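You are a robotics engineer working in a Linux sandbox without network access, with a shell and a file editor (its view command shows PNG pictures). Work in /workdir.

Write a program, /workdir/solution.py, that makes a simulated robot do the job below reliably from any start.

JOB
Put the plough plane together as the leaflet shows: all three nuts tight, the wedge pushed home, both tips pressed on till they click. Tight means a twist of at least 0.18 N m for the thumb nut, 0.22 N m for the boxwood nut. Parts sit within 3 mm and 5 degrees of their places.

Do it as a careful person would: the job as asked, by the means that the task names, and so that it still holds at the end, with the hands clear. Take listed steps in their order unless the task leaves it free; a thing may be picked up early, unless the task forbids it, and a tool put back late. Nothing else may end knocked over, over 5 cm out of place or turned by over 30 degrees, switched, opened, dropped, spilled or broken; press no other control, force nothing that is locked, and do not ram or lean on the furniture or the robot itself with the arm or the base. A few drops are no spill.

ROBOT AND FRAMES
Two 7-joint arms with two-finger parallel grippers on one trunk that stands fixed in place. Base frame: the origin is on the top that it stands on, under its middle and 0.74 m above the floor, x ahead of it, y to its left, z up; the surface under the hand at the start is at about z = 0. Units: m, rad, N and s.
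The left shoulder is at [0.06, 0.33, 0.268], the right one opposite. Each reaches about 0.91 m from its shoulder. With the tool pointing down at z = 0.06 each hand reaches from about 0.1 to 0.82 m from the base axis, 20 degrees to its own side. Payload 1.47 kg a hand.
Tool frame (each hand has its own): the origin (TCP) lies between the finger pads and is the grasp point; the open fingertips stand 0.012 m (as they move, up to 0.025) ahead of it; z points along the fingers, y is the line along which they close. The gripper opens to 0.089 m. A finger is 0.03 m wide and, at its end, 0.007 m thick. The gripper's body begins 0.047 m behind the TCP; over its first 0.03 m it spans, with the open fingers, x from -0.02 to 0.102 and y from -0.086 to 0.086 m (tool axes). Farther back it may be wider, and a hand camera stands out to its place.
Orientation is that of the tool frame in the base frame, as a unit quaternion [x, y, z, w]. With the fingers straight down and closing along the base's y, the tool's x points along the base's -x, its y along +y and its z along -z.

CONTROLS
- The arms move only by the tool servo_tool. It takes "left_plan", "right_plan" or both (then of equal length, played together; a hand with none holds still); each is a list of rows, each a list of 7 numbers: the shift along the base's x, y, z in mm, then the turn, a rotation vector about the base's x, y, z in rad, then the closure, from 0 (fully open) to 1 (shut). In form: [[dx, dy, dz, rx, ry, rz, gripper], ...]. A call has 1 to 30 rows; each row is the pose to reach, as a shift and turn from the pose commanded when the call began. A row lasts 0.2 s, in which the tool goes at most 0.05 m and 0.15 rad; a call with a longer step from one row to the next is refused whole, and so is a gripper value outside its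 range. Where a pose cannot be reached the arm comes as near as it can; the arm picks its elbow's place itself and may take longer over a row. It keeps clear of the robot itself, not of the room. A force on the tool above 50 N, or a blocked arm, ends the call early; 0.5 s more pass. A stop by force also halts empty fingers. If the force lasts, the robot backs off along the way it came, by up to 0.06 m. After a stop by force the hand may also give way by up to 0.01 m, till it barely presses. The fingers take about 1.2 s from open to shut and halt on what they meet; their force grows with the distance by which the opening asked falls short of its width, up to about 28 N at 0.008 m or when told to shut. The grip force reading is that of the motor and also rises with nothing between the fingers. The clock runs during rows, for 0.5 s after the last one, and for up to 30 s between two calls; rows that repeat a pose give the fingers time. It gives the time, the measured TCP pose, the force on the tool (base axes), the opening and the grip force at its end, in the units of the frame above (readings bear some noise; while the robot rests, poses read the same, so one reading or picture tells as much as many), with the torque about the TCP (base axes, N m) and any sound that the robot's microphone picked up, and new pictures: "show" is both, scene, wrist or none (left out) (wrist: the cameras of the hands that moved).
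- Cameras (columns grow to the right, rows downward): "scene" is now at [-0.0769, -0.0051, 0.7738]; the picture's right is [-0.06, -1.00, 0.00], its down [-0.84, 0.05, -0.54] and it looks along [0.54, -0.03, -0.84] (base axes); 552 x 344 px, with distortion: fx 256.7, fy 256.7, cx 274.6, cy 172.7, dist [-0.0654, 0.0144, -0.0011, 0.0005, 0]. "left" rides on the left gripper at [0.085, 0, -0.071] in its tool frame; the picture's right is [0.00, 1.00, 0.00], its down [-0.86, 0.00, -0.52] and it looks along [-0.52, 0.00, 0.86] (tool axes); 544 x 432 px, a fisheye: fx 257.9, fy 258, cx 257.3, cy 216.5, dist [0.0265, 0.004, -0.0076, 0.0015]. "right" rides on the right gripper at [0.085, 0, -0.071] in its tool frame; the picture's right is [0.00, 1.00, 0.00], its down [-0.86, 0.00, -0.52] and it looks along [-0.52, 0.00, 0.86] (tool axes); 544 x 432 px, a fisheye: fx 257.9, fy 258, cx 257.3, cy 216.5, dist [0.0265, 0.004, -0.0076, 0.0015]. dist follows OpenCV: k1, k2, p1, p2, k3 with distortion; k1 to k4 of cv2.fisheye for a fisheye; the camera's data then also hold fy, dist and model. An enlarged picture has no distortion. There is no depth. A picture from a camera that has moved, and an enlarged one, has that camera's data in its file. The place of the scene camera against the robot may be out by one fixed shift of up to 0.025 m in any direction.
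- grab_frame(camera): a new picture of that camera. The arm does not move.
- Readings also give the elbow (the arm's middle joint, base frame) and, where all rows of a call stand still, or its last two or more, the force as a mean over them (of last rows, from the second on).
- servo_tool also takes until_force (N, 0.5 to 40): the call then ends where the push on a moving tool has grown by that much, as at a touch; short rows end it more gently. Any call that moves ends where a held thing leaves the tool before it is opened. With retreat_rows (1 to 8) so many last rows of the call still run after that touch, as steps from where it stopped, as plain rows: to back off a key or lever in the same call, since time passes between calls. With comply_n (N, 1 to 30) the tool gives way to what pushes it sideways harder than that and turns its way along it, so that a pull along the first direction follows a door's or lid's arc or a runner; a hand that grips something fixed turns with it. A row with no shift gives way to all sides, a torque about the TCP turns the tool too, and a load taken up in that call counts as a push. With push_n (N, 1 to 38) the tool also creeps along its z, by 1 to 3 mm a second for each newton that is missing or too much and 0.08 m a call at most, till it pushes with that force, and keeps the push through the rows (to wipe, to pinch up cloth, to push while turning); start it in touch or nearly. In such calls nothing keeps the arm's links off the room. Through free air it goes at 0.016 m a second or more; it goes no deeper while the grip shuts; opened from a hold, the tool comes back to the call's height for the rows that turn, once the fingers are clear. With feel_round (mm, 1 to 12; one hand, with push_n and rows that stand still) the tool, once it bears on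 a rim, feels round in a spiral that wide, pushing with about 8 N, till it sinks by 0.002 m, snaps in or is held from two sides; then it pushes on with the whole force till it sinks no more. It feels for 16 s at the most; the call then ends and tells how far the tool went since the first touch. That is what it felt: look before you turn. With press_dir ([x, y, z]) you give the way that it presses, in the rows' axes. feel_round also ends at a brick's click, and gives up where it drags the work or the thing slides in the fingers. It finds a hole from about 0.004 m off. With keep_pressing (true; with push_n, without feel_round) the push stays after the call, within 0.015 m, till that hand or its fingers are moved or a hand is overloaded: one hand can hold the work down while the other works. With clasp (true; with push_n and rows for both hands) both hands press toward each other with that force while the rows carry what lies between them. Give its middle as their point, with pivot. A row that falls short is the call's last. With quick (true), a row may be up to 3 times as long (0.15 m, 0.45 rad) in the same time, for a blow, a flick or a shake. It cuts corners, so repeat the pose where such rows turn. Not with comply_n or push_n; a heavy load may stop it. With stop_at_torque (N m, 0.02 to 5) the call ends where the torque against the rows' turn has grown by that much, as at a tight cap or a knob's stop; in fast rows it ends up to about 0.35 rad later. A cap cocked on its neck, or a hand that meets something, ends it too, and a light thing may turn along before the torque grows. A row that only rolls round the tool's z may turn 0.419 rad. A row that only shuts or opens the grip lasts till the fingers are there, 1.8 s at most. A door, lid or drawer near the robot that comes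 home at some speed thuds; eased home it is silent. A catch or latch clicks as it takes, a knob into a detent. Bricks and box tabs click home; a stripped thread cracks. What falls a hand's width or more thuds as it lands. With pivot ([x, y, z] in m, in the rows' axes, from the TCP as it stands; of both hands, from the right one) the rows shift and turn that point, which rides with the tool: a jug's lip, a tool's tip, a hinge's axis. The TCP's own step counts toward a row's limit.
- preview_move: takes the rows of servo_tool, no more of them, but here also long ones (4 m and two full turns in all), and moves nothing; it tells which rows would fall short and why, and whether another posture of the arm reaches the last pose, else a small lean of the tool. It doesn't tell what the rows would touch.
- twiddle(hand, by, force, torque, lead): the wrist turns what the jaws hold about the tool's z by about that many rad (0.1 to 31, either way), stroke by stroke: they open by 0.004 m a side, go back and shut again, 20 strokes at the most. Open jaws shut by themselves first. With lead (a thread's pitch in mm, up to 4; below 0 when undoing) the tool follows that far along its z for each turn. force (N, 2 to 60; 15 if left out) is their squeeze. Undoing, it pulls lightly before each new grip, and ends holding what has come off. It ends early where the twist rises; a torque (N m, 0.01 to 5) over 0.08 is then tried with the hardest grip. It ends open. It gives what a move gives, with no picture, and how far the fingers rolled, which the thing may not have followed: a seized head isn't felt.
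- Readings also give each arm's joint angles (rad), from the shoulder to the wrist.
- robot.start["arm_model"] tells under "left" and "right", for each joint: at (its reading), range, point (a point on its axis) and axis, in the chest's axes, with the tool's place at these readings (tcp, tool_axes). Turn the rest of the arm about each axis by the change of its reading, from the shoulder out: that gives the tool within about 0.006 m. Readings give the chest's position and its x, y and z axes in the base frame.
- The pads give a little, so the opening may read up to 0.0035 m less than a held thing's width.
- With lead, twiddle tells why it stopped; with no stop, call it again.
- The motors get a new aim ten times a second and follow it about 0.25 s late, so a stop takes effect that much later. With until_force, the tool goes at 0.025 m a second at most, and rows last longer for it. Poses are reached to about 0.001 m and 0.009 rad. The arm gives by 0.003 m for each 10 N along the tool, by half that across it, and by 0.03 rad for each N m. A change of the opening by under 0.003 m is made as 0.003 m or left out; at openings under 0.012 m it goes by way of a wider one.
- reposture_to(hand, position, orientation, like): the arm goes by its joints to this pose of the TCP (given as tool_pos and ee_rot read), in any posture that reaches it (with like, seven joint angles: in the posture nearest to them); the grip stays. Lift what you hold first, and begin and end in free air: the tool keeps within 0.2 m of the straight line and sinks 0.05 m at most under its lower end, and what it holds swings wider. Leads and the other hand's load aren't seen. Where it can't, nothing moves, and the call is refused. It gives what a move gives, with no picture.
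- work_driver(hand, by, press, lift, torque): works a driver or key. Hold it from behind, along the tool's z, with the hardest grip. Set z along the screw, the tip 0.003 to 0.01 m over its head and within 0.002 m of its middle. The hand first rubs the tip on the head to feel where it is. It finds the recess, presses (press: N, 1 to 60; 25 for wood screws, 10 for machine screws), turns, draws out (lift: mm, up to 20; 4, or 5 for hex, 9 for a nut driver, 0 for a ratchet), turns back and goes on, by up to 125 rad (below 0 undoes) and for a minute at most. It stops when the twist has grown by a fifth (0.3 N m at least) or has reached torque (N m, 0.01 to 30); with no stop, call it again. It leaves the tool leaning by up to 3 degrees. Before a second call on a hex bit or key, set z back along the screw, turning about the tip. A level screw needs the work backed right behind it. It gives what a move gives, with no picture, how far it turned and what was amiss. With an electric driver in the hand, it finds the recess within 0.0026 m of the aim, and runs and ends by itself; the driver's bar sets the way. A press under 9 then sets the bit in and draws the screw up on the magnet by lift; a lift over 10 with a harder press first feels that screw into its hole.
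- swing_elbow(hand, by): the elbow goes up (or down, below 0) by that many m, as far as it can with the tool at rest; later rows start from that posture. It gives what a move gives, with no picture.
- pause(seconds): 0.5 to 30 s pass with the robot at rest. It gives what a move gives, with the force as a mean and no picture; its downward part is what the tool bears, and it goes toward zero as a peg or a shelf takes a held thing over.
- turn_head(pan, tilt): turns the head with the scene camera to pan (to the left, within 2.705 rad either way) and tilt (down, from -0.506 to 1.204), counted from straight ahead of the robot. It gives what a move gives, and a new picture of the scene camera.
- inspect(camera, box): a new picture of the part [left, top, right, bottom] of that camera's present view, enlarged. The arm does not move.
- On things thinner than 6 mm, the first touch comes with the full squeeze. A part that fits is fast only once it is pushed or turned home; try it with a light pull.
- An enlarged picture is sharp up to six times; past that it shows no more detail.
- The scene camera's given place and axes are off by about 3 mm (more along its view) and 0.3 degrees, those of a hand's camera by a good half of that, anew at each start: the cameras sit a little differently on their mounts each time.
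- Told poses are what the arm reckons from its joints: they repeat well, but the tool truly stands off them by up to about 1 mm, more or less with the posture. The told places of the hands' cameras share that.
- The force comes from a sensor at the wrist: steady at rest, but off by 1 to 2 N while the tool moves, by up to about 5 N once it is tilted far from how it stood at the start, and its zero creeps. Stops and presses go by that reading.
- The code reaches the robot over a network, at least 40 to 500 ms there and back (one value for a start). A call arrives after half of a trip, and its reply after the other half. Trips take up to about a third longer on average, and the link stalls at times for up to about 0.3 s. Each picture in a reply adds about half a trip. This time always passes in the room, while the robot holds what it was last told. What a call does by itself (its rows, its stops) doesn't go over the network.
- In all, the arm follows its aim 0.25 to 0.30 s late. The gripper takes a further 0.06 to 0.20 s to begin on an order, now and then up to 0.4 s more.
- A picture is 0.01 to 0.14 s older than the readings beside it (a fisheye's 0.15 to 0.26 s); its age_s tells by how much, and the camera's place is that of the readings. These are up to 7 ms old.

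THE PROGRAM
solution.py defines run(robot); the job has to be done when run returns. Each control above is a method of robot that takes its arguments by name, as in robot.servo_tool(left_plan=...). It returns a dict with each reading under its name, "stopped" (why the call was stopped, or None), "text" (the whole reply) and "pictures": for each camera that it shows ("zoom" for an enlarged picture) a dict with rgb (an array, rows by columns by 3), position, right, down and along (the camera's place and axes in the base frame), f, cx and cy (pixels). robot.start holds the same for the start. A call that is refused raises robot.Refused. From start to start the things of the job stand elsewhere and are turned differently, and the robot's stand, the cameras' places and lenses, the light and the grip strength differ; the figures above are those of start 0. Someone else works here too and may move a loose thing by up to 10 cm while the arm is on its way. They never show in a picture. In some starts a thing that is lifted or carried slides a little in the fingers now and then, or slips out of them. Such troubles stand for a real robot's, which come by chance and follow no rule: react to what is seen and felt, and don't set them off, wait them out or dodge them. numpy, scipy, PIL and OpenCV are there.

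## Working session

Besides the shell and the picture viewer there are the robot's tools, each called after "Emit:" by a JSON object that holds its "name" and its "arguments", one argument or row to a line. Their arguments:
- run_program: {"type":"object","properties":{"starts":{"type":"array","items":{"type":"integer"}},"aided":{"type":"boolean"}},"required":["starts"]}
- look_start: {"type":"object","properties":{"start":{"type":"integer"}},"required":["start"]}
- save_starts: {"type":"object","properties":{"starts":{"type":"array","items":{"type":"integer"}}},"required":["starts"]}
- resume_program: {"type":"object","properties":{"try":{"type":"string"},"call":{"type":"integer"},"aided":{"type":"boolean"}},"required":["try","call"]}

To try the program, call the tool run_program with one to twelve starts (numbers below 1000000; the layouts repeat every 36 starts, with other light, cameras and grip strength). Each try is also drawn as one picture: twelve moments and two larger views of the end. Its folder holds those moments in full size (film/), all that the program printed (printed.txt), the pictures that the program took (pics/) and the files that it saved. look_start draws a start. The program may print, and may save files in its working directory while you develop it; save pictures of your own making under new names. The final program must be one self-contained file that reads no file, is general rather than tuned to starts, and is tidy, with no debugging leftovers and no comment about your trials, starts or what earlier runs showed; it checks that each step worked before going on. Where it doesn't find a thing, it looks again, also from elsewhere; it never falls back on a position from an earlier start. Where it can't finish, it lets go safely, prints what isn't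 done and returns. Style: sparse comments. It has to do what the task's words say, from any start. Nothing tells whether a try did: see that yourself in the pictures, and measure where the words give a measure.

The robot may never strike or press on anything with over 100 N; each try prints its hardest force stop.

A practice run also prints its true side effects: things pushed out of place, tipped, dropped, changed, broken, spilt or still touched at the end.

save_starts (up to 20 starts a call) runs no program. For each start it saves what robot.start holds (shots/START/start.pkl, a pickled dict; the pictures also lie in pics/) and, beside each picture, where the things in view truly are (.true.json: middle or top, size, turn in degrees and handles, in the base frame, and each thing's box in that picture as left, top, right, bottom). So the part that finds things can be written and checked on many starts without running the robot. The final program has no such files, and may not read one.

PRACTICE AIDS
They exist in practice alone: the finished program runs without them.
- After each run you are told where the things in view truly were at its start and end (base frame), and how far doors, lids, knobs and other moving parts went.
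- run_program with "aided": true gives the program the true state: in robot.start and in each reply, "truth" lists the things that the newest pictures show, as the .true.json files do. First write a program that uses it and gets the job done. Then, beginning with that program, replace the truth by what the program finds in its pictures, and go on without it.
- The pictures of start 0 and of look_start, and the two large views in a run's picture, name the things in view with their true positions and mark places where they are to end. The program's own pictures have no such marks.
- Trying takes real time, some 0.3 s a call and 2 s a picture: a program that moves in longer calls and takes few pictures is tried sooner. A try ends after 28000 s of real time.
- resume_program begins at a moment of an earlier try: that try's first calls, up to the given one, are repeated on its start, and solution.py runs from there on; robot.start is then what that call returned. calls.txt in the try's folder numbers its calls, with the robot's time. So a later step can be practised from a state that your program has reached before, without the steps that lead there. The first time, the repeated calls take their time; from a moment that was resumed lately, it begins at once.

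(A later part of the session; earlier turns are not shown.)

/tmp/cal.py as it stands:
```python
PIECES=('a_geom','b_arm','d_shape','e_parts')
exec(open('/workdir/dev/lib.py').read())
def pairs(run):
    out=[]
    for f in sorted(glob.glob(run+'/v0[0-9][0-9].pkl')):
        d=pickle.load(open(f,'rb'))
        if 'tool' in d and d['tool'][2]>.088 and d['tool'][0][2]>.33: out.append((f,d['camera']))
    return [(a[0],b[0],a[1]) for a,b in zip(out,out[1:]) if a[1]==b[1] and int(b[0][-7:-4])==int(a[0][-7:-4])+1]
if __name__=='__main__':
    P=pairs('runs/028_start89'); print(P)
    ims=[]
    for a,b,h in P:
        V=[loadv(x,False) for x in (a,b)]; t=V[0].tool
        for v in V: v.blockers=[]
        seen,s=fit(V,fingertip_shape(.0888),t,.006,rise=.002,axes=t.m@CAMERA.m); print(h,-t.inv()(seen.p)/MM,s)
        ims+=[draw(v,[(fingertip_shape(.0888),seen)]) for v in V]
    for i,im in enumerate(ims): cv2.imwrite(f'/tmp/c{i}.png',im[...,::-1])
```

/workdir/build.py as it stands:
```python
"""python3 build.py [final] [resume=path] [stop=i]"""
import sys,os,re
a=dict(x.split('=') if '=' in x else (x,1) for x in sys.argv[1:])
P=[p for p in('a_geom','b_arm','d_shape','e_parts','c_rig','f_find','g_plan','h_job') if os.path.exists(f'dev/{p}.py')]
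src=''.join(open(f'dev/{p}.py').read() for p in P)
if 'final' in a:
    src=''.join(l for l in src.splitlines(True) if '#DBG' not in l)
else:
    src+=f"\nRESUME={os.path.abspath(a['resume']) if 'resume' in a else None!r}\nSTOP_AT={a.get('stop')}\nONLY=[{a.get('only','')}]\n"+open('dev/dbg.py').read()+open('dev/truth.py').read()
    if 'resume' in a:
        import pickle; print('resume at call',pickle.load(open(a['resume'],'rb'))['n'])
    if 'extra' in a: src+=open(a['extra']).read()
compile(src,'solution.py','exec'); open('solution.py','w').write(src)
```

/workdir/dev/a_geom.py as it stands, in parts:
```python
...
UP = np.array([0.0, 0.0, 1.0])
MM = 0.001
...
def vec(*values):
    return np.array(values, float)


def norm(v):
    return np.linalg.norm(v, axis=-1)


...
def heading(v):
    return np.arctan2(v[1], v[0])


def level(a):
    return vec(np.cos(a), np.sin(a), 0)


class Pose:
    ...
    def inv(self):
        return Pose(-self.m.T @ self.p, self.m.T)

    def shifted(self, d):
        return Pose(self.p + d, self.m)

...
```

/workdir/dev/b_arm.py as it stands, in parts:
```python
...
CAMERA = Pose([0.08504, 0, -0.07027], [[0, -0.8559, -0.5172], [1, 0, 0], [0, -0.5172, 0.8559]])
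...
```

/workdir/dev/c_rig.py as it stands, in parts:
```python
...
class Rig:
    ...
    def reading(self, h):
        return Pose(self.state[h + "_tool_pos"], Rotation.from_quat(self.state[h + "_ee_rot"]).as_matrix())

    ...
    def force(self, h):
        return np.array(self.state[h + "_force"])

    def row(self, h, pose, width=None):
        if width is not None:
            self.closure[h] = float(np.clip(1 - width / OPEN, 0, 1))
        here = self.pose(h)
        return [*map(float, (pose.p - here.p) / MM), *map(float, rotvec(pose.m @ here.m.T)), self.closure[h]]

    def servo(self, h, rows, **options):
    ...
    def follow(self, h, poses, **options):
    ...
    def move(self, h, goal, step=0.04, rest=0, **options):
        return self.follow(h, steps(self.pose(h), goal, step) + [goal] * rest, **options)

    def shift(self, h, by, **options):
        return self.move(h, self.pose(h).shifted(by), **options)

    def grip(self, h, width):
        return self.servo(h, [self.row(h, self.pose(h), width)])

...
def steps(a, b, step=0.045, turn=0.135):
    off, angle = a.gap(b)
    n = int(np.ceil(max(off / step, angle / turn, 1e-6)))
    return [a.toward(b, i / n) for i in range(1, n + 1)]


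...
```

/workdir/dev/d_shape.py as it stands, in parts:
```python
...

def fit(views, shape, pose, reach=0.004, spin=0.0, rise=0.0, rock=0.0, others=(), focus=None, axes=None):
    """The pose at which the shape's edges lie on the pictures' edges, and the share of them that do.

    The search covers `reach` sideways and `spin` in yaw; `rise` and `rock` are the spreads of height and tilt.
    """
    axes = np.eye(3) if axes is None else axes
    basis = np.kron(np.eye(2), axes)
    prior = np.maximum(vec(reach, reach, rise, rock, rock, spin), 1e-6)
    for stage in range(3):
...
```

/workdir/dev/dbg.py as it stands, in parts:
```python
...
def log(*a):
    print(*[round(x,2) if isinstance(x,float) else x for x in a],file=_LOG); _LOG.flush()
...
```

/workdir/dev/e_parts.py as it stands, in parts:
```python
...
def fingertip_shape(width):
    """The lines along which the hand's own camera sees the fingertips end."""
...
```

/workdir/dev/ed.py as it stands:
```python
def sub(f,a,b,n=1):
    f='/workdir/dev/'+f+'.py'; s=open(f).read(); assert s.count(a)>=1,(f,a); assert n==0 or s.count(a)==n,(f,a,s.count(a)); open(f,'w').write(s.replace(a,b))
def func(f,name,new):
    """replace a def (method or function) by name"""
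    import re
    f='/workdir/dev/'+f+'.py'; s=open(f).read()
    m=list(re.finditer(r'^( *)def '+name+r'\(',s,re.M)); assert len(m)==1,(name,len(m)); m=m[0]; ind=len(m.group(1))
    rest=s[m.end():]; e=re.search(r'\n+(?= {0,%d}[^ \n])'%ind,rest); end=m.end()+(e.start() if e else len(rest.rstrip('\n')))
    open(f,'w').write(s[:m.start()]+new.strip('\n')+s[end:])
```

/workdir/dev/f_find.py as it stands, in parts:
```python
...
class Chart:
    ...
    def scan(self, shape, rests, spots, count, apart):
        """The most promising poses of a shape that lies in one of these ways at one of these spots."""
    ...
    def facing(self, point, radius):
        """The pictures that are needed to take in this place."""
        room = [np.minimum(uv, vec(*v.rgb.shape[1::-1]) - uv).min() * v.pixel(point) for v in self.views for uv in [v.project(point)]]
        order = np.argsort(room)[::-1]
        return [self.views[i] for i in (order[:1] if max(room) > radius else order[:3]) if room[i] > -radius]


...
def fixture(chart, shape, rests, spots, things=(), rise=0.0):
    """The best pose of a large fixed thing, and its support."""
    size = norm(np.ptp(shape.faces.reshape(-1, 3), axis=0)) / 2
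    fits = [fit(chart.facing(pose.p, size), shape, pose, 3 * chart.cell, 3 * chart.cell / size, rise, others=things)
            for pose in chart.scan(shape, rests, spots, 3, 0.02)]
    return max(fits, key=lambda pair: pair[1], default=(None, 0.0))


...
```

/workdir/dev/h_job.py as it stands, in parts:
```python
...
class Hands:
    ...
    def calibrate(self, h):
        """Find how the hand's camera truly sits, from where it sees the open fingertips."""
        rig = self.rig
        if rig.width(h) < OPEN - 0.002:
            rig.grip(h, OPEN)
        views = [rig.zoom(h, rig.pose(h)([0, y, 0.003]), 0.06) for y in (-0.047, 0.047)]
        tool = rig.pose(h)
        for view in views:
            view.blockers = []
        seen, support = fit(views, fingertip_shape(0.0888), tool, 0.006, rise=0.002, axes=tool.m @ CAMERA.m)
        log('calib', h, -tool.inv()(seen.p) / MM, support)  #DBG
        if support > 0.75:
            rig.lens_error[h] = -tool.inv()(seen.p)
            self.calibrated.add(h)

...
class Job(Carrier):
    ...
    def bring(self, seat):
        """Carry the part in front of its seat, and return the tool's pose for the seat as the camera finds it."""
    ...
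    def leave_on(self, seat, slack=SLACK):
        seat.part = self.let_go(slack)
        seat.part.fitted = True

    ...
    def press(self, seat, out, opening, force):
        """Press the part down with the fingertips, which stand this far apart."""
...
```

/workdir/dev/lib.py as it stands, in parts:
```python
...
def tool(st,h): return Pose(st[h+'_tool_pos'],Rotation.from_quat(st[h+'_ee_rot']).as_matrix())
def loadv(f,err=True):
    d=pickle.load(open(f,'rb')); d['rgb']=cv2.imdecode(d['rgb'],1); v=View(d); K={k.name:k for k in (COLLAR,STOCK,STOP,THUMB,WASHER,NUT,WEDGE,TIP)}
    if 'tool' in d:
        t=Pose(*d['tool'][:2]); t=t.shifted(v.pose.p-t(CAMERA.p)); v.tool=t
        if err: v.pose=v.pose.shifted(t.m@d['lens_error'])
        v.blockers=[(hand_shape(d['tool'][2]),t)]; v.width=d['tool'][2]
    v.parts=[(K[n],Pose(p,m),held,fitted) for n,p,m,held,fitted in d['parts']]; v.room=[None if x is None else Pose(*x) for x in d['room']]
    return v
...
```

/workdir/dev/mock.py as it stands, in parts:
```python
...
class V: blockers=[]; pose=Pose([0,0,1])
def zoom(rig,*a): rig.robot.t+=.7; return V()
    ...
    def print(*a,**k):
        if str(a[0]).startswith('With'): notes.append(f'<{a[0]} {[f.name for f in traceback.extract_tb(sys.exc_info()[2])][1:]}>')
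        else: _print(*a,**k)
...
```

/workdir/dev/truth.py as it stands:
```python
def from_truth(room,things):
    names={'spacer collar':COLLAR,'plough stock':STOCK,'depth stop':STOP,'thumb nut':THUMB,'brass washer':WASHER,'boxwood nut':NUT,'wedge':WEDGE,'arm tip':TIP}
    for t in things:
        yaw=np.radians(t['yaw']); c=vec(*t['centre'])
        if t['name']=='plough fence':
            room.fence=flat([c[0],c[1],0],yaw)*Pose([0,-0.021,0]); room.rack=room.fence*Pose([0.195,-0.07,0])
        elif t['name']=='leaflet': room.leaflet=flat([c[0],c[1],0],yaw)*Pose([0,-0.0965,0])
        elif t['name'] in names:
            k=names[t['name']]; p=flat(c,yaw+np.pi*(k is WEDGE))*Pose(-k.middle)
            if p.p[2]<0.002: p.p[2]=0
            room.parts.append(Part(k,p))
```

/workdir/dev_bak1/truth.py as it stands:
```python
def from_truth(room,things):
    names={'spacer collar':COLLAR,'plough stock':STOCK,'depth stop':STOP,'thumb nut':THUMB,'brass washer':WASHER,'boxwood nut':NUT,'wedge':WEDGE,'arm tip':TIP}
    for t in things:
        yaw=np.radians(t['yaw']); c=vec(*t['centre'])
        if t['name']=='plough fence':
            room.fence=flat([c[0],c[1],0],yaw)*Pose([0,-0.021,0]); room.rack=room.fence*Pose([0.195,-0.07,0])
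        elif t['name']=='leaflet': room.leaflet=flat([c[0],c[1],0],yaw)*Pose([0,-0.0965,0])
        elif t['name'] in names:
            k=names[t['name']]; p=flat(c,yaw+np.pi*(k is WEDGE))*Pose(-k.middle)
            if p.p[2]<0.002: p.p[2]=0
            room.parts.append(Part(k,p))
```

View /tmp/m.png

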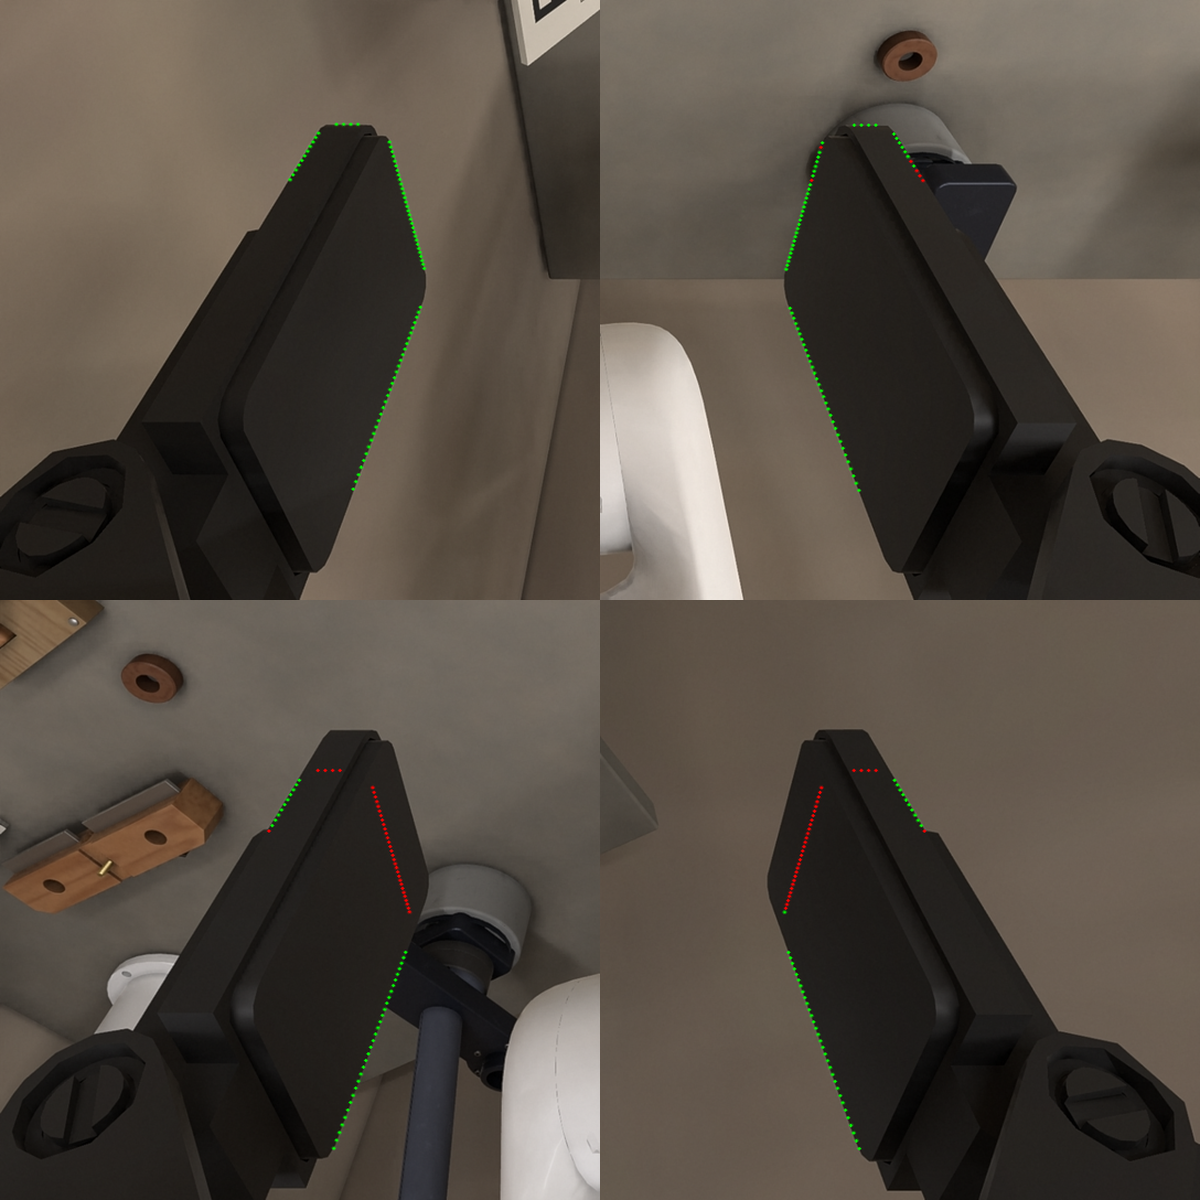

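```bash
cd /workdir && cat > /tmp/cal2.py <<'E'
exec(open('/tmp/cal.py').read().split("if __name__")[0])
import time
for run in sorted(glob.glob('runs/02[78]_start*')):
    for a,b,h in pairs(run):
        V=[loadv(x,False) for x in (a,b)]; t=V[0].tool
        for v in V: v.blockers=[]
        axes=t.m@CAMERA.m; out=[]
        t0=time.time()
        for d in (0,.003,-.003,.006,-.006):
            seen,s=fit(V,fingertip_shape(.0888),t.shifted(axes[:,2]*d),.007,rise=.003,axes=axes); out.append(f'{-t.inv()(seen.p)/MM} {s:.2f}')
        print(run[5:],h,*out,round(time.time()-t0,1))
E
python3 /tmp/cal2.py
```

```text
027_start73 left [-0.   -1.42 -0.94] 0.97 [-0.   -1.42 -0.94] 0.97 [-0.   -1.42 -0.94] 0.97 [-0.   -1.42 -0.94] 0.97 [-0.07 -1.39  9.22] 0.50 0.4
027_start73 right [-0.58 -0.   -1.35] 1.00 [-0.58 -0.   -1.35] 1.00 [-0.58 -0.   -1.35] 1.00 [-0.58 -0.   -1.35] 1.00 [-0.58 -0.   -1.35] 1.00 0.3
027_start79 left [ 1.86  1.9  -2.32] 0.97 [ 1.86  1.9  -2.32] 0.97 [1.81 1.85 2.55] 0.54 [10.49  1.94 -2.31] 0.40 [ 1.86  1.9  -2.32] 0.97 0.5
027_start85 left [-0.45  0.72 -1.96] 0.86 [-0.46  0.72 -1.96] 0.86 [-0.46  0.72 -1.96] 0.85 [ 8.41  0.58 -1.93] 0.44 [-0.41  0.86  8.29] 0.45 0.4
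027_start85 right [ 0.99 -3.01 -0.22] 0.97 [ 0.99 -3.01 -0.22] 0.97 [ 0.99 -3.01 -0.22] 0.97 [ 0.99 -3.01 -0.22] 0.97 [ 0.96 -2.92  9.27] 0.45 0.4
027_start91 left [-0.6   0.34 -1.68] 0.97 [-0.6   0.34 -1.68] 0.97 [-0.6   0.34 -1.68] 0.97 [ 4.32  2.5  -5.65] 0.48 [-0.64  0.32  8.77] 0.46 0.5
028_start101 left [-0.45  1.76 -1.19] 0.99 [-0.45  1.76 -1.19] 0.99 [-0.45  1.76 -1.19] 0.99 [ 3.85  0.   -4.57] 0.47 [-0.47  1.76  9.48] 0.45 0.5
028_start101 right [-1.06  0.91 -0.67] 0.99 [-1.06  0.91 -0.67] 0.99 [-1.06  0.91 -0.67] 0.99 [ 3.16  2.85 -4.32] 0.55 [-1.06  0.91 -0.67] 0.99 0.5
028_start107 left [-0.1  0.4 -2.2] 0.96 [-0.1  0.4 -2.2] 0.95 [-4.13 -1.55  1.51] 0.47 [ 8.93  0.45 -2.19] 0.43 [-0.1   0.34 10.63] 0.46 0.5
028_start107 right [-1.55 -1.18 -1.34] 0.99 [-1.55 -1.18 -1.34] 0.99 [-1.55 -1.18 -1.34] 0.99 [-1.55 -1.18 -1.34] 0.99 [-1.55 -1.18 -1.34] 0.99 0.3
028_start108 right [ 1.18  0.61 -1.12] 0.97 [ 1.18  0.61 -1.12] 0.97 [ 1.18  0.61 -1.12] 0.97 [ 1.18  0.61 -1.12] 0.97 [1.16 0.55 7.28] 0.51 0.3
028_start74 left [ 1.36  0.49 -3.31] 0.94 [ 1.36  0.49 -3.31] 0.93 [ 1.36  0.49 -3.31] 0.94 [ 1.36  0.49 -3.31] 0.93 [1.36 0.54 7.2 ] 0.47 0.3
028_start74 right [-0.8  -1.8   1.17] 0.97 [ 3.59 -3.75 -2.12] 0.48 [-0.81 -1.8   1.17] 0.97 [ 6.18  1.21 -4.6 ] 0.51 [-0.8  -1.8   1.17] 0.97 0.3
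028_start81 right [-0.36 -2.22 -1.01] 0.97 [-0.36 -2.22 -1.01] 0.97 [-0.36 -2.22 -1.01] 0.97 [-0.36 -2.22 -1.01] 0.97 [-0.38 -2.14  5.51] 0.54 0.4
028_start81 left [ 0.01 -0.95  2.4 ] 0.95 [ 4.44 -2.79 -0.65] 0.49 [ 0.01 -0.95  2.4 ] 0.95 [ 7.1   2.14 -3.33] 0.48 [ 0.01 -0.95  2.4 ] 0.95 0.4
028_start82 right [-0.66  2.23 -0.69] 0.97 [-0.66  2.23 -0.69] 0.97 [-0.66  2.23 -0.69] 0.97 [-0.66  2.23 -0.69] 0.97 [-0.72  2.25  8.19] 0.51 0.5
028_start82 left [-0.17 -1.88  0.78] 0.94 [ 6.97 -1.99  0.81] 0.49 [-0.17 -1.88  0.78] 0.94 [-0.17 -1.88  0.77] 0.94 [-0.17 -1.88  0.78] 0.94 0.5
028_start89 left [ 2.24 -0.69 -1.54] 0.96 [ 2.24 -0.69 -1.54] 0.96 [ 2.24 -0.69 -1.54] 0.96 [ 2.25 -0.69 -1.54] 0.96 [ 2.22 -0.72  4.39] 0.55 0.4
028_start89 right [ 5.24  0.18 -4.25] 1.00 [ 5.25  0.18 -4.25] 1.00 [5.21 0.23 4.57] 0.51 [ 5.25  0.18 -4.25] 1.00 [ 0.93 -1.72 -0.68] 0.41 0.5
028_start96 right [-0.44  0.09 -3.79] 0.95 [-0.44  0.09 -3.79] 0.95 [-0.44  0.09 -3.79] 0.95 [-0.44  0.09 -3.79] 0.95 [-0.4   0.08  8.59] 0.40 0.5
028_start96 left [-1.35  0.59 -0.1 ] 0.95 [-1.35  0.59 -0.1 ] 0.95 [-1.35  0.59 -0.1 ] 0.95 [-1.28  0.64 -6.12] 0.45 [-1.35  0.59 -0.1 ] 0.95 0.3
```

```bash
cd /workdir && for s in 74 81 82 101 107 108; do echo "== $s"; awk '/checkpoint 10/{p=1} p' runs/028_start$s/log.txt | grep -E "tip at|pressed|heard|^held|^target|TRUTH|^gap|FAILED|== pick" | sed 's/ r[0-9]* servo//; s/ T\[[^]]*\]//' | cut -c1-190 | head -24; done
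```

```text
== 74
== pick arm tip [0.44 0.02 0.00] [(np.float64(0.76), 'left', (0, 0.006)), (np.float64(0.89), 'right', (0, -0.006))]
FAILED the arm tip is not where it was ['pick:1553', 'take:1401', 'close_look:1362']
== pick arm tip [ 0.44  0.02 -0.00] [(np.float64(0.89), 'left', (0, 0.006)), (np.float64(0.92), 'left', (0, -0.006))]
FAILED the arm tip is not where it was ['pick:1553', 'take:1401', 'close_look:1362']
== pick arm tip [ 0.44  0.02 -0.00] [(np.float64(0.84), 'left', (0, 0.006)), (np.float64(0.92), 'left', (0, -0.006))]
FAILED the arm tip is not where it was ['pick:1553', 'take:1401', 'close_look:1362']
== pick arm tip [ 0.44  0.02 -0.00] [(np.float64(0.84), 'left', (0, 0.006)), (np.float64(0.92), 'left', (0, -0.006))]
FAILED the arm tip is not where it was ['pick:1553', 'take:1401', 'close_look:1362']
== pick arm tip [ 0.44  0.02 -0.00] [(np.float64(0.85), 'left', (0, 0.006)), (np.float64(0.92), 'left', (0, -0.006))]
FAILED the arm tip is not where it was ['pick:1553', 'take:1401', 'close_look:1362']
== pick arm tip [0.44 0.02 0.00] [(np.float64(0.92), 'left', (0, 0.006)), (np.float64(0.92), 'left', (0, -0.006))]
FAILED the arm tip is not where it was ['pick:1553', 'take:1401', 'close_look:1362']
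== pick arm tip [ 0.44  0.02 -0.00] [(np.float64(0.86), 'left', (0, 0.006)), (np.float64(0.92), 'left', (0, -0.006))]
FAILED the arm tip is not where it was ['pick:1553', 'take:1401', 'close_look:1362']
== pick arm tip [0.44 0.02 0.00] [(np.float64(0.87), 'left', (0, 0.006)), (np.float64(0.92), 'left', (0, -0.006))]
FAILED the arm tip is not where it was ['pick:1553', 'take:1401', 'close_look:1362']
== pick arm tip [0.44 0.02 0.00] [(np.float64(0.81), 'left', (0, 0.006)), (np.float64(0.92), 'left', (0, -0.006))]
FAILED the arm tip is not where it was ['pick:1553', 'take:1401', 'close_look:1362']
== pick arm tip [0.44 0.02 0.00] [(np.float64(0.85), 'left', (0, 0.006)), (np.float64(0.92), 'left', (0, -0.006))]
FAILED the arm tip is not where it was ['pick:1553', 'take:1401', 'close_look:1362']
== pick arm tip [0.44 0.02 0.00] [(np.float64(0.77), 'left', (0, 0.006)), (np.float64(0.92), 'left', (0, -0.006))]
FAILED the arm tip is not where it was ['pick:1553', 'take:1401', 'close_look:1362']
== pick arm tip [ 0.44  0.02 -0.00] [(np.float64(0.92), 'left', (0, 0.006)), (np.float64(0.94), 'left', (0, -0.006))]
FAILED the arm tip is not where it was ['pick:1553', 'take:1401', 'close_look:1362']
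== 81
== pick arm tip [ 0.31 -0.02 -0.00] [(np.float64(0.0), 'left', (0, 0)), (np.float64(0.02), 'left', (0, 0))]
held [-0.78 -0.08 -0.99] 0.0 0.88 free [ 0.14 -0.03  0.45] [-0.19 -1.88  0.00] 0.91
target [ 0.75 -1.40  0.00] -0.0 0.67
    TRUTH new arm tip [564.00 -37.00 120.00] yaw -121.0 tilt 22
tip at [ 2.03 -0.67  4.33]
target [-0.15  0.97  0.00] -0.0 0.55
gap arm tip [0.09 0.15 3.22] 0.49 [arm t truth-seen [ 2.79 -2.12  0.28] tilt 20] 
    TRUTH new arm tip [565.00 -39.00 116.00] yaw -124.0 tilt 41
pressed to [ 5.40 -4.77  4.44]
    TRUTH new arm tip [ 630.00 -110.00   61.00] yaw -138.0 tilt 106
    TRUTH new arm tip [ 637.00 -106.00   13.00] yaw 171.0 tilt 46
target [-0.21 -0.74  0.00] -0.0 0.55
gap arm tip [1.45 2.61 5.46] 0.15 [arm t truth-seen [  78.37  -67.91 -105.96] tilt 46] 
    TRUTH new arm tip [641.00 -43.00   8.00] yaw 166.0 tilt 90
target [ 0.01  0.17 -0.00] -0.0 0.49
gap arm tip [1.49 2.71 4.29] 0.2 [arm t truth-seen [  82.39   -4.98 -109.79] tilt 90] 
target [ 1.06 -0.01  0.00] -0.0 0.58
gap arm tip [ 0.51 -1.24  2.50] 0.2 [arm t truth-seen [  80.35   -8.92 -108.00] tilt 90] 
target [-0.37 -0.10  0.00] 0.0 0.51
gap arm tip [0.11 0.02 5.32] 0.1 [arm t truth-seen [  80.33   -7.57 -110.82] tilt 90] 
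FAILED the arm tip is not on its seat ['press_tip:1832', 'gap:1639']
== pick arm tip [ 0.64 -0.04  0.00] [(np.float64(0.46), 'left', (0, -0.006)), (np.float64(0.49), 'left', (0, -0.006))]
FAILED the arm tip is not where it was ['pick:1553', 'take:1401', 'close_look:1362']
== pick arm tip [ 0.64 -0.04  0.00] [(np.float64(0.38), 'left', (0, 0)), (np.float64(0.46), 'left', (0, -0.006))]
== 82
== 101
== pick arm tip [ 0.40 -0.13 -0.00] [(np.float64(0.5), 'left', (0, -0.006)), (np.float64(0.84), 'left', (0, -0.011))]
held [-1.88  0.21 -1.09] -0.0 0.83 free [0.00 0.04 0.33] [ 0.07 -2.08  0.00] 0.9
target [ 2.08 -1.48  0.00] -0.0 0.66
    TRUTH new arm tip [564.00 -38.00 120.00] yaw -170.0 tilt 15
tip at [ 1.11 -0.36  4.83]
target [ 3.39 -2.81 -0.00] 0.0 0.33
gap arm tip [0.29 0.49 1.54] 0.37 [arm t truth-seen [3.41 0.38 2.96] tilt 24] 
target [ 1.17 -0.86  0.00] -0.0 0.6
gap arm tip [0.02 0.03 0.84] 0.43 [arm t truth-seen [1.97 0.78 3.66] tilt 24] 
    TRUTH new arm tip [566.00 -39.00 115.00] yaw -158.0 tilt 47
pressed to [ 6.55 -3.74  3.94]
    TRUTH new arm tip [ 747.00 -137.00   10.00] yaw -70.0 tilt 170
    TRUTH new arm tip [ 761.00 -165.00   12.00] yaw -66.0 tilt 56
target [ 0.63 -0.06  0.00] -0.0 0.65
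gap arm tip [ 0.03  0.06 -0.61] 0.43 [arm t truth-seen [-129.65  185.87 -103.89] tilt 0] 
    TRUTH new arm tip [ 772.00 -200.00    8.00] yaw -88.0 tilt 90
pressed to [ 0.92 -0.59 -9.06]
target [ 0.08 -0.29  0.00] -0.0 0.65
gap arm tip [-0.01 -0.02 -0.35] 0.28 [arm t truth-seen [-129.77  186.09 -104.15] tilt 0] 
target [0.03 0.06 0.00] -0.0 0.63
gap arm tip [-0.03 -0.04 -0.35] 0.28 [arm t truth-seen [-129.82  186.00 -104.15] tilt 0] 
target [0.42 2.25 0.00] 0.0 0.56
gap arm tip [ 0.01 -0.03 -0.29] 0.23 [arm t truth-seen [-130.20  183.76 -104.21] tilt 0] 
target [-2.48 -3.66  0.00] 0.0 0.66
== 107
== pick arm tip [ 0.44 -0.04  0.00] [(np.float64(0.0), 'right', (0, 0)), (np.float64(0.17), 'right', (0, 0))]
FAILED the fingers met something beside the arm tip ['pick:1553', 'take:1408']
== pick arm tip [ 0.44 -0.04  0.00] [(np.float64(0.23), 'right', (0.15, 0)), (np.float64(0.23), 'right', (0.15, 0))]
held [-1.19  0.05 -0.05] 0.0 0.87 free [ 0.11 -0.02  0.39] [-0.13 -1.05 -0.02] 0.86
target [-0.41  0.29  0.00] -0.0 0.66
  #139 t235.6 right_plan=9 until_force=13 p[0.4385,0.0347,0.132] F[-0.1,-0.8,-0.2] w0.0156 g27.3 heard: snap stopped in row 9 (right hand): the force on the tool changed by as much as was as
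tip at [ 0.06 -1.16 -1.50]
target [0.54 0.88 0.00] -0.0 0.71
gap arm tip [ 0.10 -0.10  3.37] 0.73 [arm t truth-seen [-0.51 -1.15 -3.87] tilt 0] 
pressed to [ 0.99 -0.35 -0.46]
target [1.51 0.74 0.00] -0.0 0.59
gap arm tip [ 0.09 -0.09  4.53] 0.72 [arm t truth-seen [-2.01 -1.91 -5.03] tilt 0] 
pressed to [ 0.78 -0.20 -0.56]
target [-0.76  0.37  0.00] -0.0 0.72
gap arm tip [ 0.11 -0.11  3.76] 0.73 [arm t truth-seen [-1.27 -2.26 -4.26] tilt 0] 
pressed to [ 0.44 -0.56 -0.56]
target [ 1.85  1.17 -0.00] 0.0 0.47
gap arm tip [ 0.06 -0.06  8.55] 0.46 [arm t truth-seen [-3.07 -3.47 -9.05] tilt 0] 
FAILED the tip does not go on ['press_tip:1836']
target [-1.57 -1.49  0.00] -0.0 0.77
gap arm tip [ 0.07 -0.06  4.35] 0.72 [arm t truth-seen [-1.50 -1.98 -4.85] tilt 0] 
pressed to [ 0.57 -0.24 -0.66]
target [ 1.19  0.84 -0.00] 0.0 0.51
gap arm tip [ 0.05 -0.05  8.57] 0.47 [arm t truth-seen [-1.67 -2.83 -9.07] tilt 0] 
== 108
== pick arm tip [ 0.63  0.10 -0.00] [(np.float64(1.51), 'left', (0, -0.011)), (np.float64(1.53), 'left', (0, -0.011))]
held [-0.91 -0.01 -0.91] -0.0 0.76 free [0.16 0.00 0.44] [-0.06 -2.16 -0.00] 0.81
target [ 1.21 -0.46  0.00] 0.0 0.63
tip at [ 0.70 -0.53  5.81]
target [ 1.82 -1.08  0.00] -0.0 0.58
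gap arm tip [-0.29 -0.52  4.35] 0.38 [arm t truth-seen [ 0.17  0.67 -0.85] tilt 16] 
target [0.17 0.09 0.00] 0.0 0.54
gap arm tip [-0.03 -0.06 -0.71] 0.34 [arm t truth-seen [-0.26  0.12  4.21] tilt 16] 
target [ 2.53  2.54 -0.00] 0.0 0.36
gap arm tip [ 0.10 -0.24  2.97] 0.35 [arm t truth-seen [-2.92 -2.24  0.53] tilt 16] 
target [-3.90 -3.83  0.00] 0.0 0.56
gap arm tip [0.22 0.04 7.57] 0.36 [arm t truth-seen [ 0.85  1.32 -4.07] tilt 16] 
FAILED the arm tip is not on its seat ['press_tip:1832', 'gap:1639']
== pick arm tip [0.61 0.19 0.00] [(np.float64(0.45), 'right', (0.3, 0)), (np.float64(0.46), 'right', (0.3, 0))]
held [-0.91  0.27 -1.31] 0.0 0.87 free [0.04 0.00 0.28] [ 0.06 -0.71  0.02] 0.86
target [0.56 1.69 0.00] 0.0 0.33
  #268 t533.4 right_plan=9 until_force=13 p[0.4387,0.0364,0.1517] F[-1.2,0.6,1.2] w0.0157 g28.2 heard: snap stopped in row 3 (right hand): the force on the tool changed by as much as was ask
tip at [ 1.21  1.97 15.59]
target [ 2.00  2.65 -0.00] -0.0 0.29
gap arm tip [-0.45  0.47 14.94] 0.69 [arm t truth-seen [2.35 0.14 1.56] tilt 0] 
pressed to [ 2.11  0.81 16.44]
target [ 2.41  3.38 -0.00] -0.0 0.33
gap arm tip [-0.45  0.45 15.43] 0.63 [arm t truth-seen [2.35 0.16 1.07] tilt 0] 
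pressed to [ 3.41  2.31 16.44]
```

```bash
cd /workdir && cat > /tmp/e.py <<'E'
exec(open('/workdir/dev/ed.py').read())
sub('h_job','''        seen, support = fit(views, fingertip_shape(0.0888), tool, 0.006, rise=0.002, axes=tool.m @ CAMERA.m)
''','''        axes = tool.m @ CAMERA.m
        seen, support = best_of(fit(views, fingertip_shape(0.0888), tool.shifted(axes[:, 2] * depth), 0.007, rise=0.003, axes=axes)
                                for depth in (0, 0.003, -0.003, 0.006, -0.006))
''')
sub('d_shape','''def fit(views, shape, pose, reach''','''def best_of(fits):
    return max(fits, key=lambda pair: pair[1], default=(None, 0.0))


def fit(views, shape, pose, reach''')
sub('f_find','''    fits = [fit(chart.facing(pose.p, size), shape, pose, 3 * chart.cell, 3 * chart.cell / size, rise, others=things)
            for pose in chart.scan(shape, rests, spots, 3, 0.02)]
    return max(fits, key=lambda pair: pair[1], default=(None, 0.0))''','''    return best_of(fit(chart.facing(pose.p, size), shape, pose, 3 * chart.cell, 3 * chart.cell / size, rise, others=things)
                   for pose in chart.scan(shape, rests, spots, 3, 0.02))''')
E
python3 /tmp/e.py
cat > /tmp/tipscan.py <<'E'

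def _truth_tip(rig,p):
    T=[t for t in rig.truth if 'arm tip' in t['name']]
    return min(T,key=lambda t:norm(vec(*t['centre'])-p))['tilt'] if T else -1
def set_tip(self, seat):
    rig,h=self.rig,self.hand
    goal=self.bring(seat)
    ex=level(heading(goal.m[:,0])); ey=np.cross(UP,ex)
    rig.move(h,goal.shifted(UP*.013),.01)
    rig.zoom(h,seat.place.p+UP*.012,.06)
    idle=rig.force(h)
    def probe(x,y,z=.0045):
        aim=goal.shifted(ex*x*MM+ey*y*MM)
        rig.follow(h,[rig.pose(h).shifted(UP*(goal.p[2]+.012-rig.pose(h).p[2])),aim.shifted(UP*.012),aim.shifted(UP*.011)]+steps(aim.shifted(UP*.011),aim.shifted(UP*z),.002)+[aim.shifted(UP*z)]*2)
        d=rig.reading(h).p-aim.p; f=rig.force(h)-idle
        return x,y,d@ex/MM,d@ey/MM,d[2]/MM,f@ex,f@ey,f[2],_truth_tip(rig,goal.p)
    xs=np.arange(-3,3.1,.6)
    if seat is self.seats[10]:
        a=np.array([probe(x,0) for x in xs]); log('SCANX\n',a.T)
        low=a[:,7]<a[:,7].min()+.5; x0=xs[low].mean()
        b=np.array([probe(x0,y) for y in xs]); log('SCANY\n',b.T)
        low=b[:,7]<b[:,7].min()+.5; y0=xs[low].mean()
        goal=goal.shifted(ex*x0*MM+ey*y0*MM); log('CENTRE',x0,y0)
        rig.shift(h,UP*.008)
        rig.move(h,goal.shifted(UP*.013),.01)
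        rig.zoom(h,seat.place.p+UP*.012,.06)
        for z in (6,4,2,0,-2,-4,-6,-8,-10,-12,-14,-16):
            r=rig.move(h,goal.shifted(UP*z*MM),.002,rest=2); log('PUSH',z,(rig.reading(h).p-goal.p)/MM,rig.force(h)-idle,_truth_tip(rig,goal.p))
            if 'heard' in r['text']: break
    else:
        rig.move(h,goal.shifted(UP*.0095),.01)
        r=rig.servo(h,[rig.row(h,rig.pose(h))]*2,push_n=14,feel_round=3); log('FEEL',(rig.reading(h).p-goal.p)/MM,_truth_tip(rig,goal.p))
    self.leave_on(seat)
    rig.shift(h,UP*.035)
def press_tip(self,seat):
    rig,h=self.rig,self.hand
    rig.zoom(h,seat.place.p+UP*.008,.06)
    if _truth_tip(rig,seat.place.p)<8:
        self.press(seat,.007,0,30)
        rig.zoom(h,seat.place.p+UP*.008,.06)
        rig.grip(h,.04)
        rig.zoom(h,seat.place.p+UP*.008,.06)
Job.set_tip=set_tip; Job.press_tip=press_tip
E
python3 build.py only=10,11 extra=/tmp/tipscan.py
```

```text
(no output)
```

Emit:
{"name": "run_program", "arguments": {
  "starts": [81,107,89,108],
  "aided": true
}}

```text
start 81: the program ran to its end; ended at 196 s after 97 calls; force stops 0; side effects: none; picture: runs/029_start81/film.png
truly, at the start (base frame, m): plough stock middle [0.559, 0.156, 0.02], turned -102.0 degrees; wedge middle [0.798, -0.149, 0.006], turned -158.0 degrees; depth stop middle [0.393, 0.121, 0.014], turned 8.0 degrees; spacer collar middle [0.665, 0.03, 0.006], turned 26.0 degrees; brass washer middle [0.305, 0.035, 0.019], turned -180.0 degrees; spacer collar middle [0.694, 0.149, 0.006], turned 65.0 degrees; brass washer middle [0.25, 0.035, 0.019], turned -180.0 degrees; thumb nut middle [0.048, -0.061, 0.008], turned 4.0 degrees; boxwood nut middle [0.429, 0.154, 0.008], turned 94.0 degrees; arm tip middle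 [0.307, -0.022, 0.009], turned -152.0 degrees; boxwood nut middle [0.313, -0.207, 0.008], turned -147.0 degrees; arm tip middle [0.363, 0.109, 0.009], turned 91.0 degrees; plough fence middle [0.5, -0.056, 0.061], turned -180.0 degrees; leaflet middle [0.55, -0.376, 0.133], turned -179.0 degrees
truly, at the end (base frame, m): plough stock middle [0.559, 0.156, 0.02], turned -102.0 degrees; wedge middle [0.798, -0.149, 0.006], turned -158.0 degrees; depth stop middle [0.393, 0.121, 0.014], turned 8.0 degrees; spacer collar middle [0.665, 0.03, 0.006], turned 26.0 degrees; brass washer middle [0.305, 0.035, 0.019], turned -180.0 degrees; spacer collar middle [0.694, 0.149, 0.006], turned 65.0 degrees; brass washer middle [0.25, 0.035, 0.019], turned -180.0 degrees; thumb nut middle [0.048, -0.061, 0.008], turned 4.0 degrees; boxwood nut middle [0.429, 0.154, 0.008], turned 94.0 degrees; arm tip middle [0.56, -0.035, 0.113], turned -122.0 degrees; boxwood nut middle [0.313, -0.207, 0.008], turned -147.0 degrees; arm tip middle [0.44, -0.036, 0.113], turned 18.0 degrees; leaflet middle [0.55, -0.376, 0.133], turned -179.0 degrees

start 107: the program ran to its end; ended at 177 s after 97 calls; force stops 0; side effects: none; picture: runs/029_start107/film.png
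truly, at the start (base frame, m): plough stock middle [0.356, -0.141, 0.02], turned 3.0 degrees; wedge middle [0.19, 0.138, 0.006], turned 44.0 degrees; depth stop middle [0.554, 0.209, 0.019], turned 17.0 degrees; spacer collar middle [0.57, -0.042, 0.006], turned -159.0 degrees; brass washer middle [0.695, -0.035, 0.019], turned 0.0 degrees; spacer collar middle [0.471, 0.227, 0.006], turned -106.0 degrees; brass washer middle [0.75, -0.035, 0.019], turned 0.0 degrees; thumb nut middle [0.567, 0.189, 0.008], turned -71.0 degrees; boxwood nut middle [0.777, 0.294, 0.008], turned -150.0 degrees; arm tip middle [0.439, -0.041, 0.009], turned -127.0 degrees; boxwood nut middle [0.635, 0.179, 0.008], turned -22.0 degrees; arm tip middle [0.499, 0.17, 0.009], turned -87.0 degrees; leaflet middle [0.436, 0.376, 0.133], turned 2.0 degrees; plough fence middle [0.5, 0.056, 0.061], turned 0.0 degrees
truly, at the end (base frame, m): plough stock middle [0.356, -0.141, 0.02], turned 3.0 degrees; wedge middle [0.19, 0.138, 0.006], turned 44.0 degrees; depth stop middle [0.554, 0.209, 0.019], turned 17.0 degrees; spacer collar middle [0.57, -0.042, 0.006], turned -159.0 degrees; brass washer middle [0.695, -0.035, 0.019], turned 0.0 degrees; spacer collar middle [0.471, 0.227, 0.006], turned -106.0 degrees; brass washer middle [0.75, -0.035, 0.019], turned 0.0 degrees; thumb nut middle [0.567, 0.189, 0.008], turned -71.0 degrees; boxwood nut middle [0.777, 0.294, 0.008], turned -150.0 degrees; arm tip middle [0.441, 0.035, 0.113], turned -127.0 degrees; boxwood nut middle [0.635, 0.179, 0.008], turned -22.0 degrees; arm tip middle [0.561, 0.035, 0.113], turned -102.0 degrees; leaflet middle [0.436, 0.376, 0.133], turned 2.0 degrees

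start 89: the program ran to its end; ended at 225 s after 98 calls; force stops 0; side effects: none; picture: runs/029_start89/film.png
truly, at the start (base frame, m): plough stock middle [0.228, 0.185, 0.02], turned -95.0 degrees; wedge middle [0.491, 0.168, 0.006], turned 19.0 degrees; depth stop middle [0.797, -0.013, 0.026], turned -105.0 degrees; spacer collar middle [0.098, 0.008, 0.006], turned -149.0 degrees; brass washer middle [0.695, -0.035, 0.019], turned 0.0 degrees; spacer collar middle [0.32, 0.018, 0.006], turned -74.0 degrees; brass washer middle [0.75, -0.035, 0.019], turned 0.0 degrees; thumb nut middle [0.732, 0.157, 0.008], turned -23.0 degrees; boxwood nut middle [0.413, -0.091, 0.008], turned -174.0 degrees; arm tip middle [0.738, -0.093, 0.009], turned 162.0 degrees; boxwood nut middle [0.507, -0.056, 0.008], turned 152.0 degrees; arm tip middle [0.57, -0.081, 0.009], turned -43.0 degrees; leaflet middle [0.499, 0.351, 0.133], turned 0.0 degrees; plough fence middle [0.5, 0.056, 0.061], turned 0.0 degrees
truly, at the end (base frame, m): plough stock middle [0.228, 0.185, 0.02], turned -95.0 degrees; wedge middle [0.491, 0.168, 0.006], turned 19.0 degrees; depth stop middle [0.797, -0.013, 0.026], turned -105.0 degrees; spacer collar middle [0.098, 0.008, 0.006], turned -149.0 degrees; brass washer middle [0.695, -0.035, 0.019], turned 0.0 degrees; spacer collar middle [0.32, 0.018, 0.006], turned -74.0 degrees; brass washer middle [0.75, -0.035, 0.019], turned 0.0 degrees; thumb nut middle [0.732, 0.157, 0.008], turned -23.0 degrees; boxwood nut middle [0.413, -0.091, 0.008], turned -174.0 degrees; arm tip middle [0.561, 0.036, 0.113], turned 179.0 degrees; boxwood nut middle [0.507, -0.056, 0.008], turned 152.0 degrees; arm tip middle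 [0.441, 0.035, 0.113], turned -26.0 degrees; leaflet middle [0.499, 0.351, 0.133], turned 0.0 degrees

start 108: the program ran to its end; ended at 209 s after 92 calls; force stops 0; side effects: none; picture: runs/029_start108/film.png
truly, at the start (base frame, m): plough stock middle [0.263, -0.154, 0.02], turned 114.0 degrees; wedge middle [0.143, 0.099, 0.006], turned 92.0 degrees; depth stop middle [0.709, 0.167, 0.009], turned -152.0 degrees; spacer collar middle [0.521, -0.037, 0.006], turned -166.0 degrees; brass washer middle [0.695, -0.035, 0.019], turned 0.0 degrees; spacer collar middle [0.48, -0.15, 0.006], turned -21.0 degrees; brass washer middle [0.75, -0.035, 0.019], turned 0.0 degrees; thumb nut middle [0.793, -0.181, 0.008], turned 29.0 degrees; boxwood nut middle [0.631, -0.142, 0.008], turned 112.0 degrees; arm tip middle [0.605, 0.191, 0.009], turned 164.0 degrees; boxwood nut middle [0.67, 0.168, 0.008], turned 92.0 degrees; leaflet middle [0.596, 0.364, 0.133], turned 3.0 degrees; plough fence middle [0.5, 0.056, 0.061], turned 0.0 degrees
truly, at the end (base frame, m): plough stock middle [0.263, -0.154, 0.02], turned 114.0 degrees; wedge middle [0.143, 0.099, 0.006], turned 92.0 degrees; depth stop middle [0.709, 0.167, 0.009], turned -152.0 degrees; spacer collar middle [0.521, -0.037, 0.006], turned -166.0 degrees; brass washer middle [0.695, -0.035, 0.019], turned 0.0 degrees; spacer collar middle [0.48, -0.15, 0.006], turned -21.0 degrees; brass washer middle [0.75, -0.035, 0.019], turned 0.0 degrees; thumb nut middle [0.793, -0.181, 0.008], turned 29.0 degrees; boxwood nut middle [0.631, -0.142, 0.008], turned 112.0 degrees; arm tip middle [0.56, 0.035, 0.113], turned 149.0 degrees; boxwood nut middle [0.67, 0.168, 0.008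], turned 92.0 degrees; arm tip middle [0.44, 0.035, 0.113], turned 21.0 degrees; leaflet middle [0.596, 0.364, 0.133], turned 3.0 degrees
```

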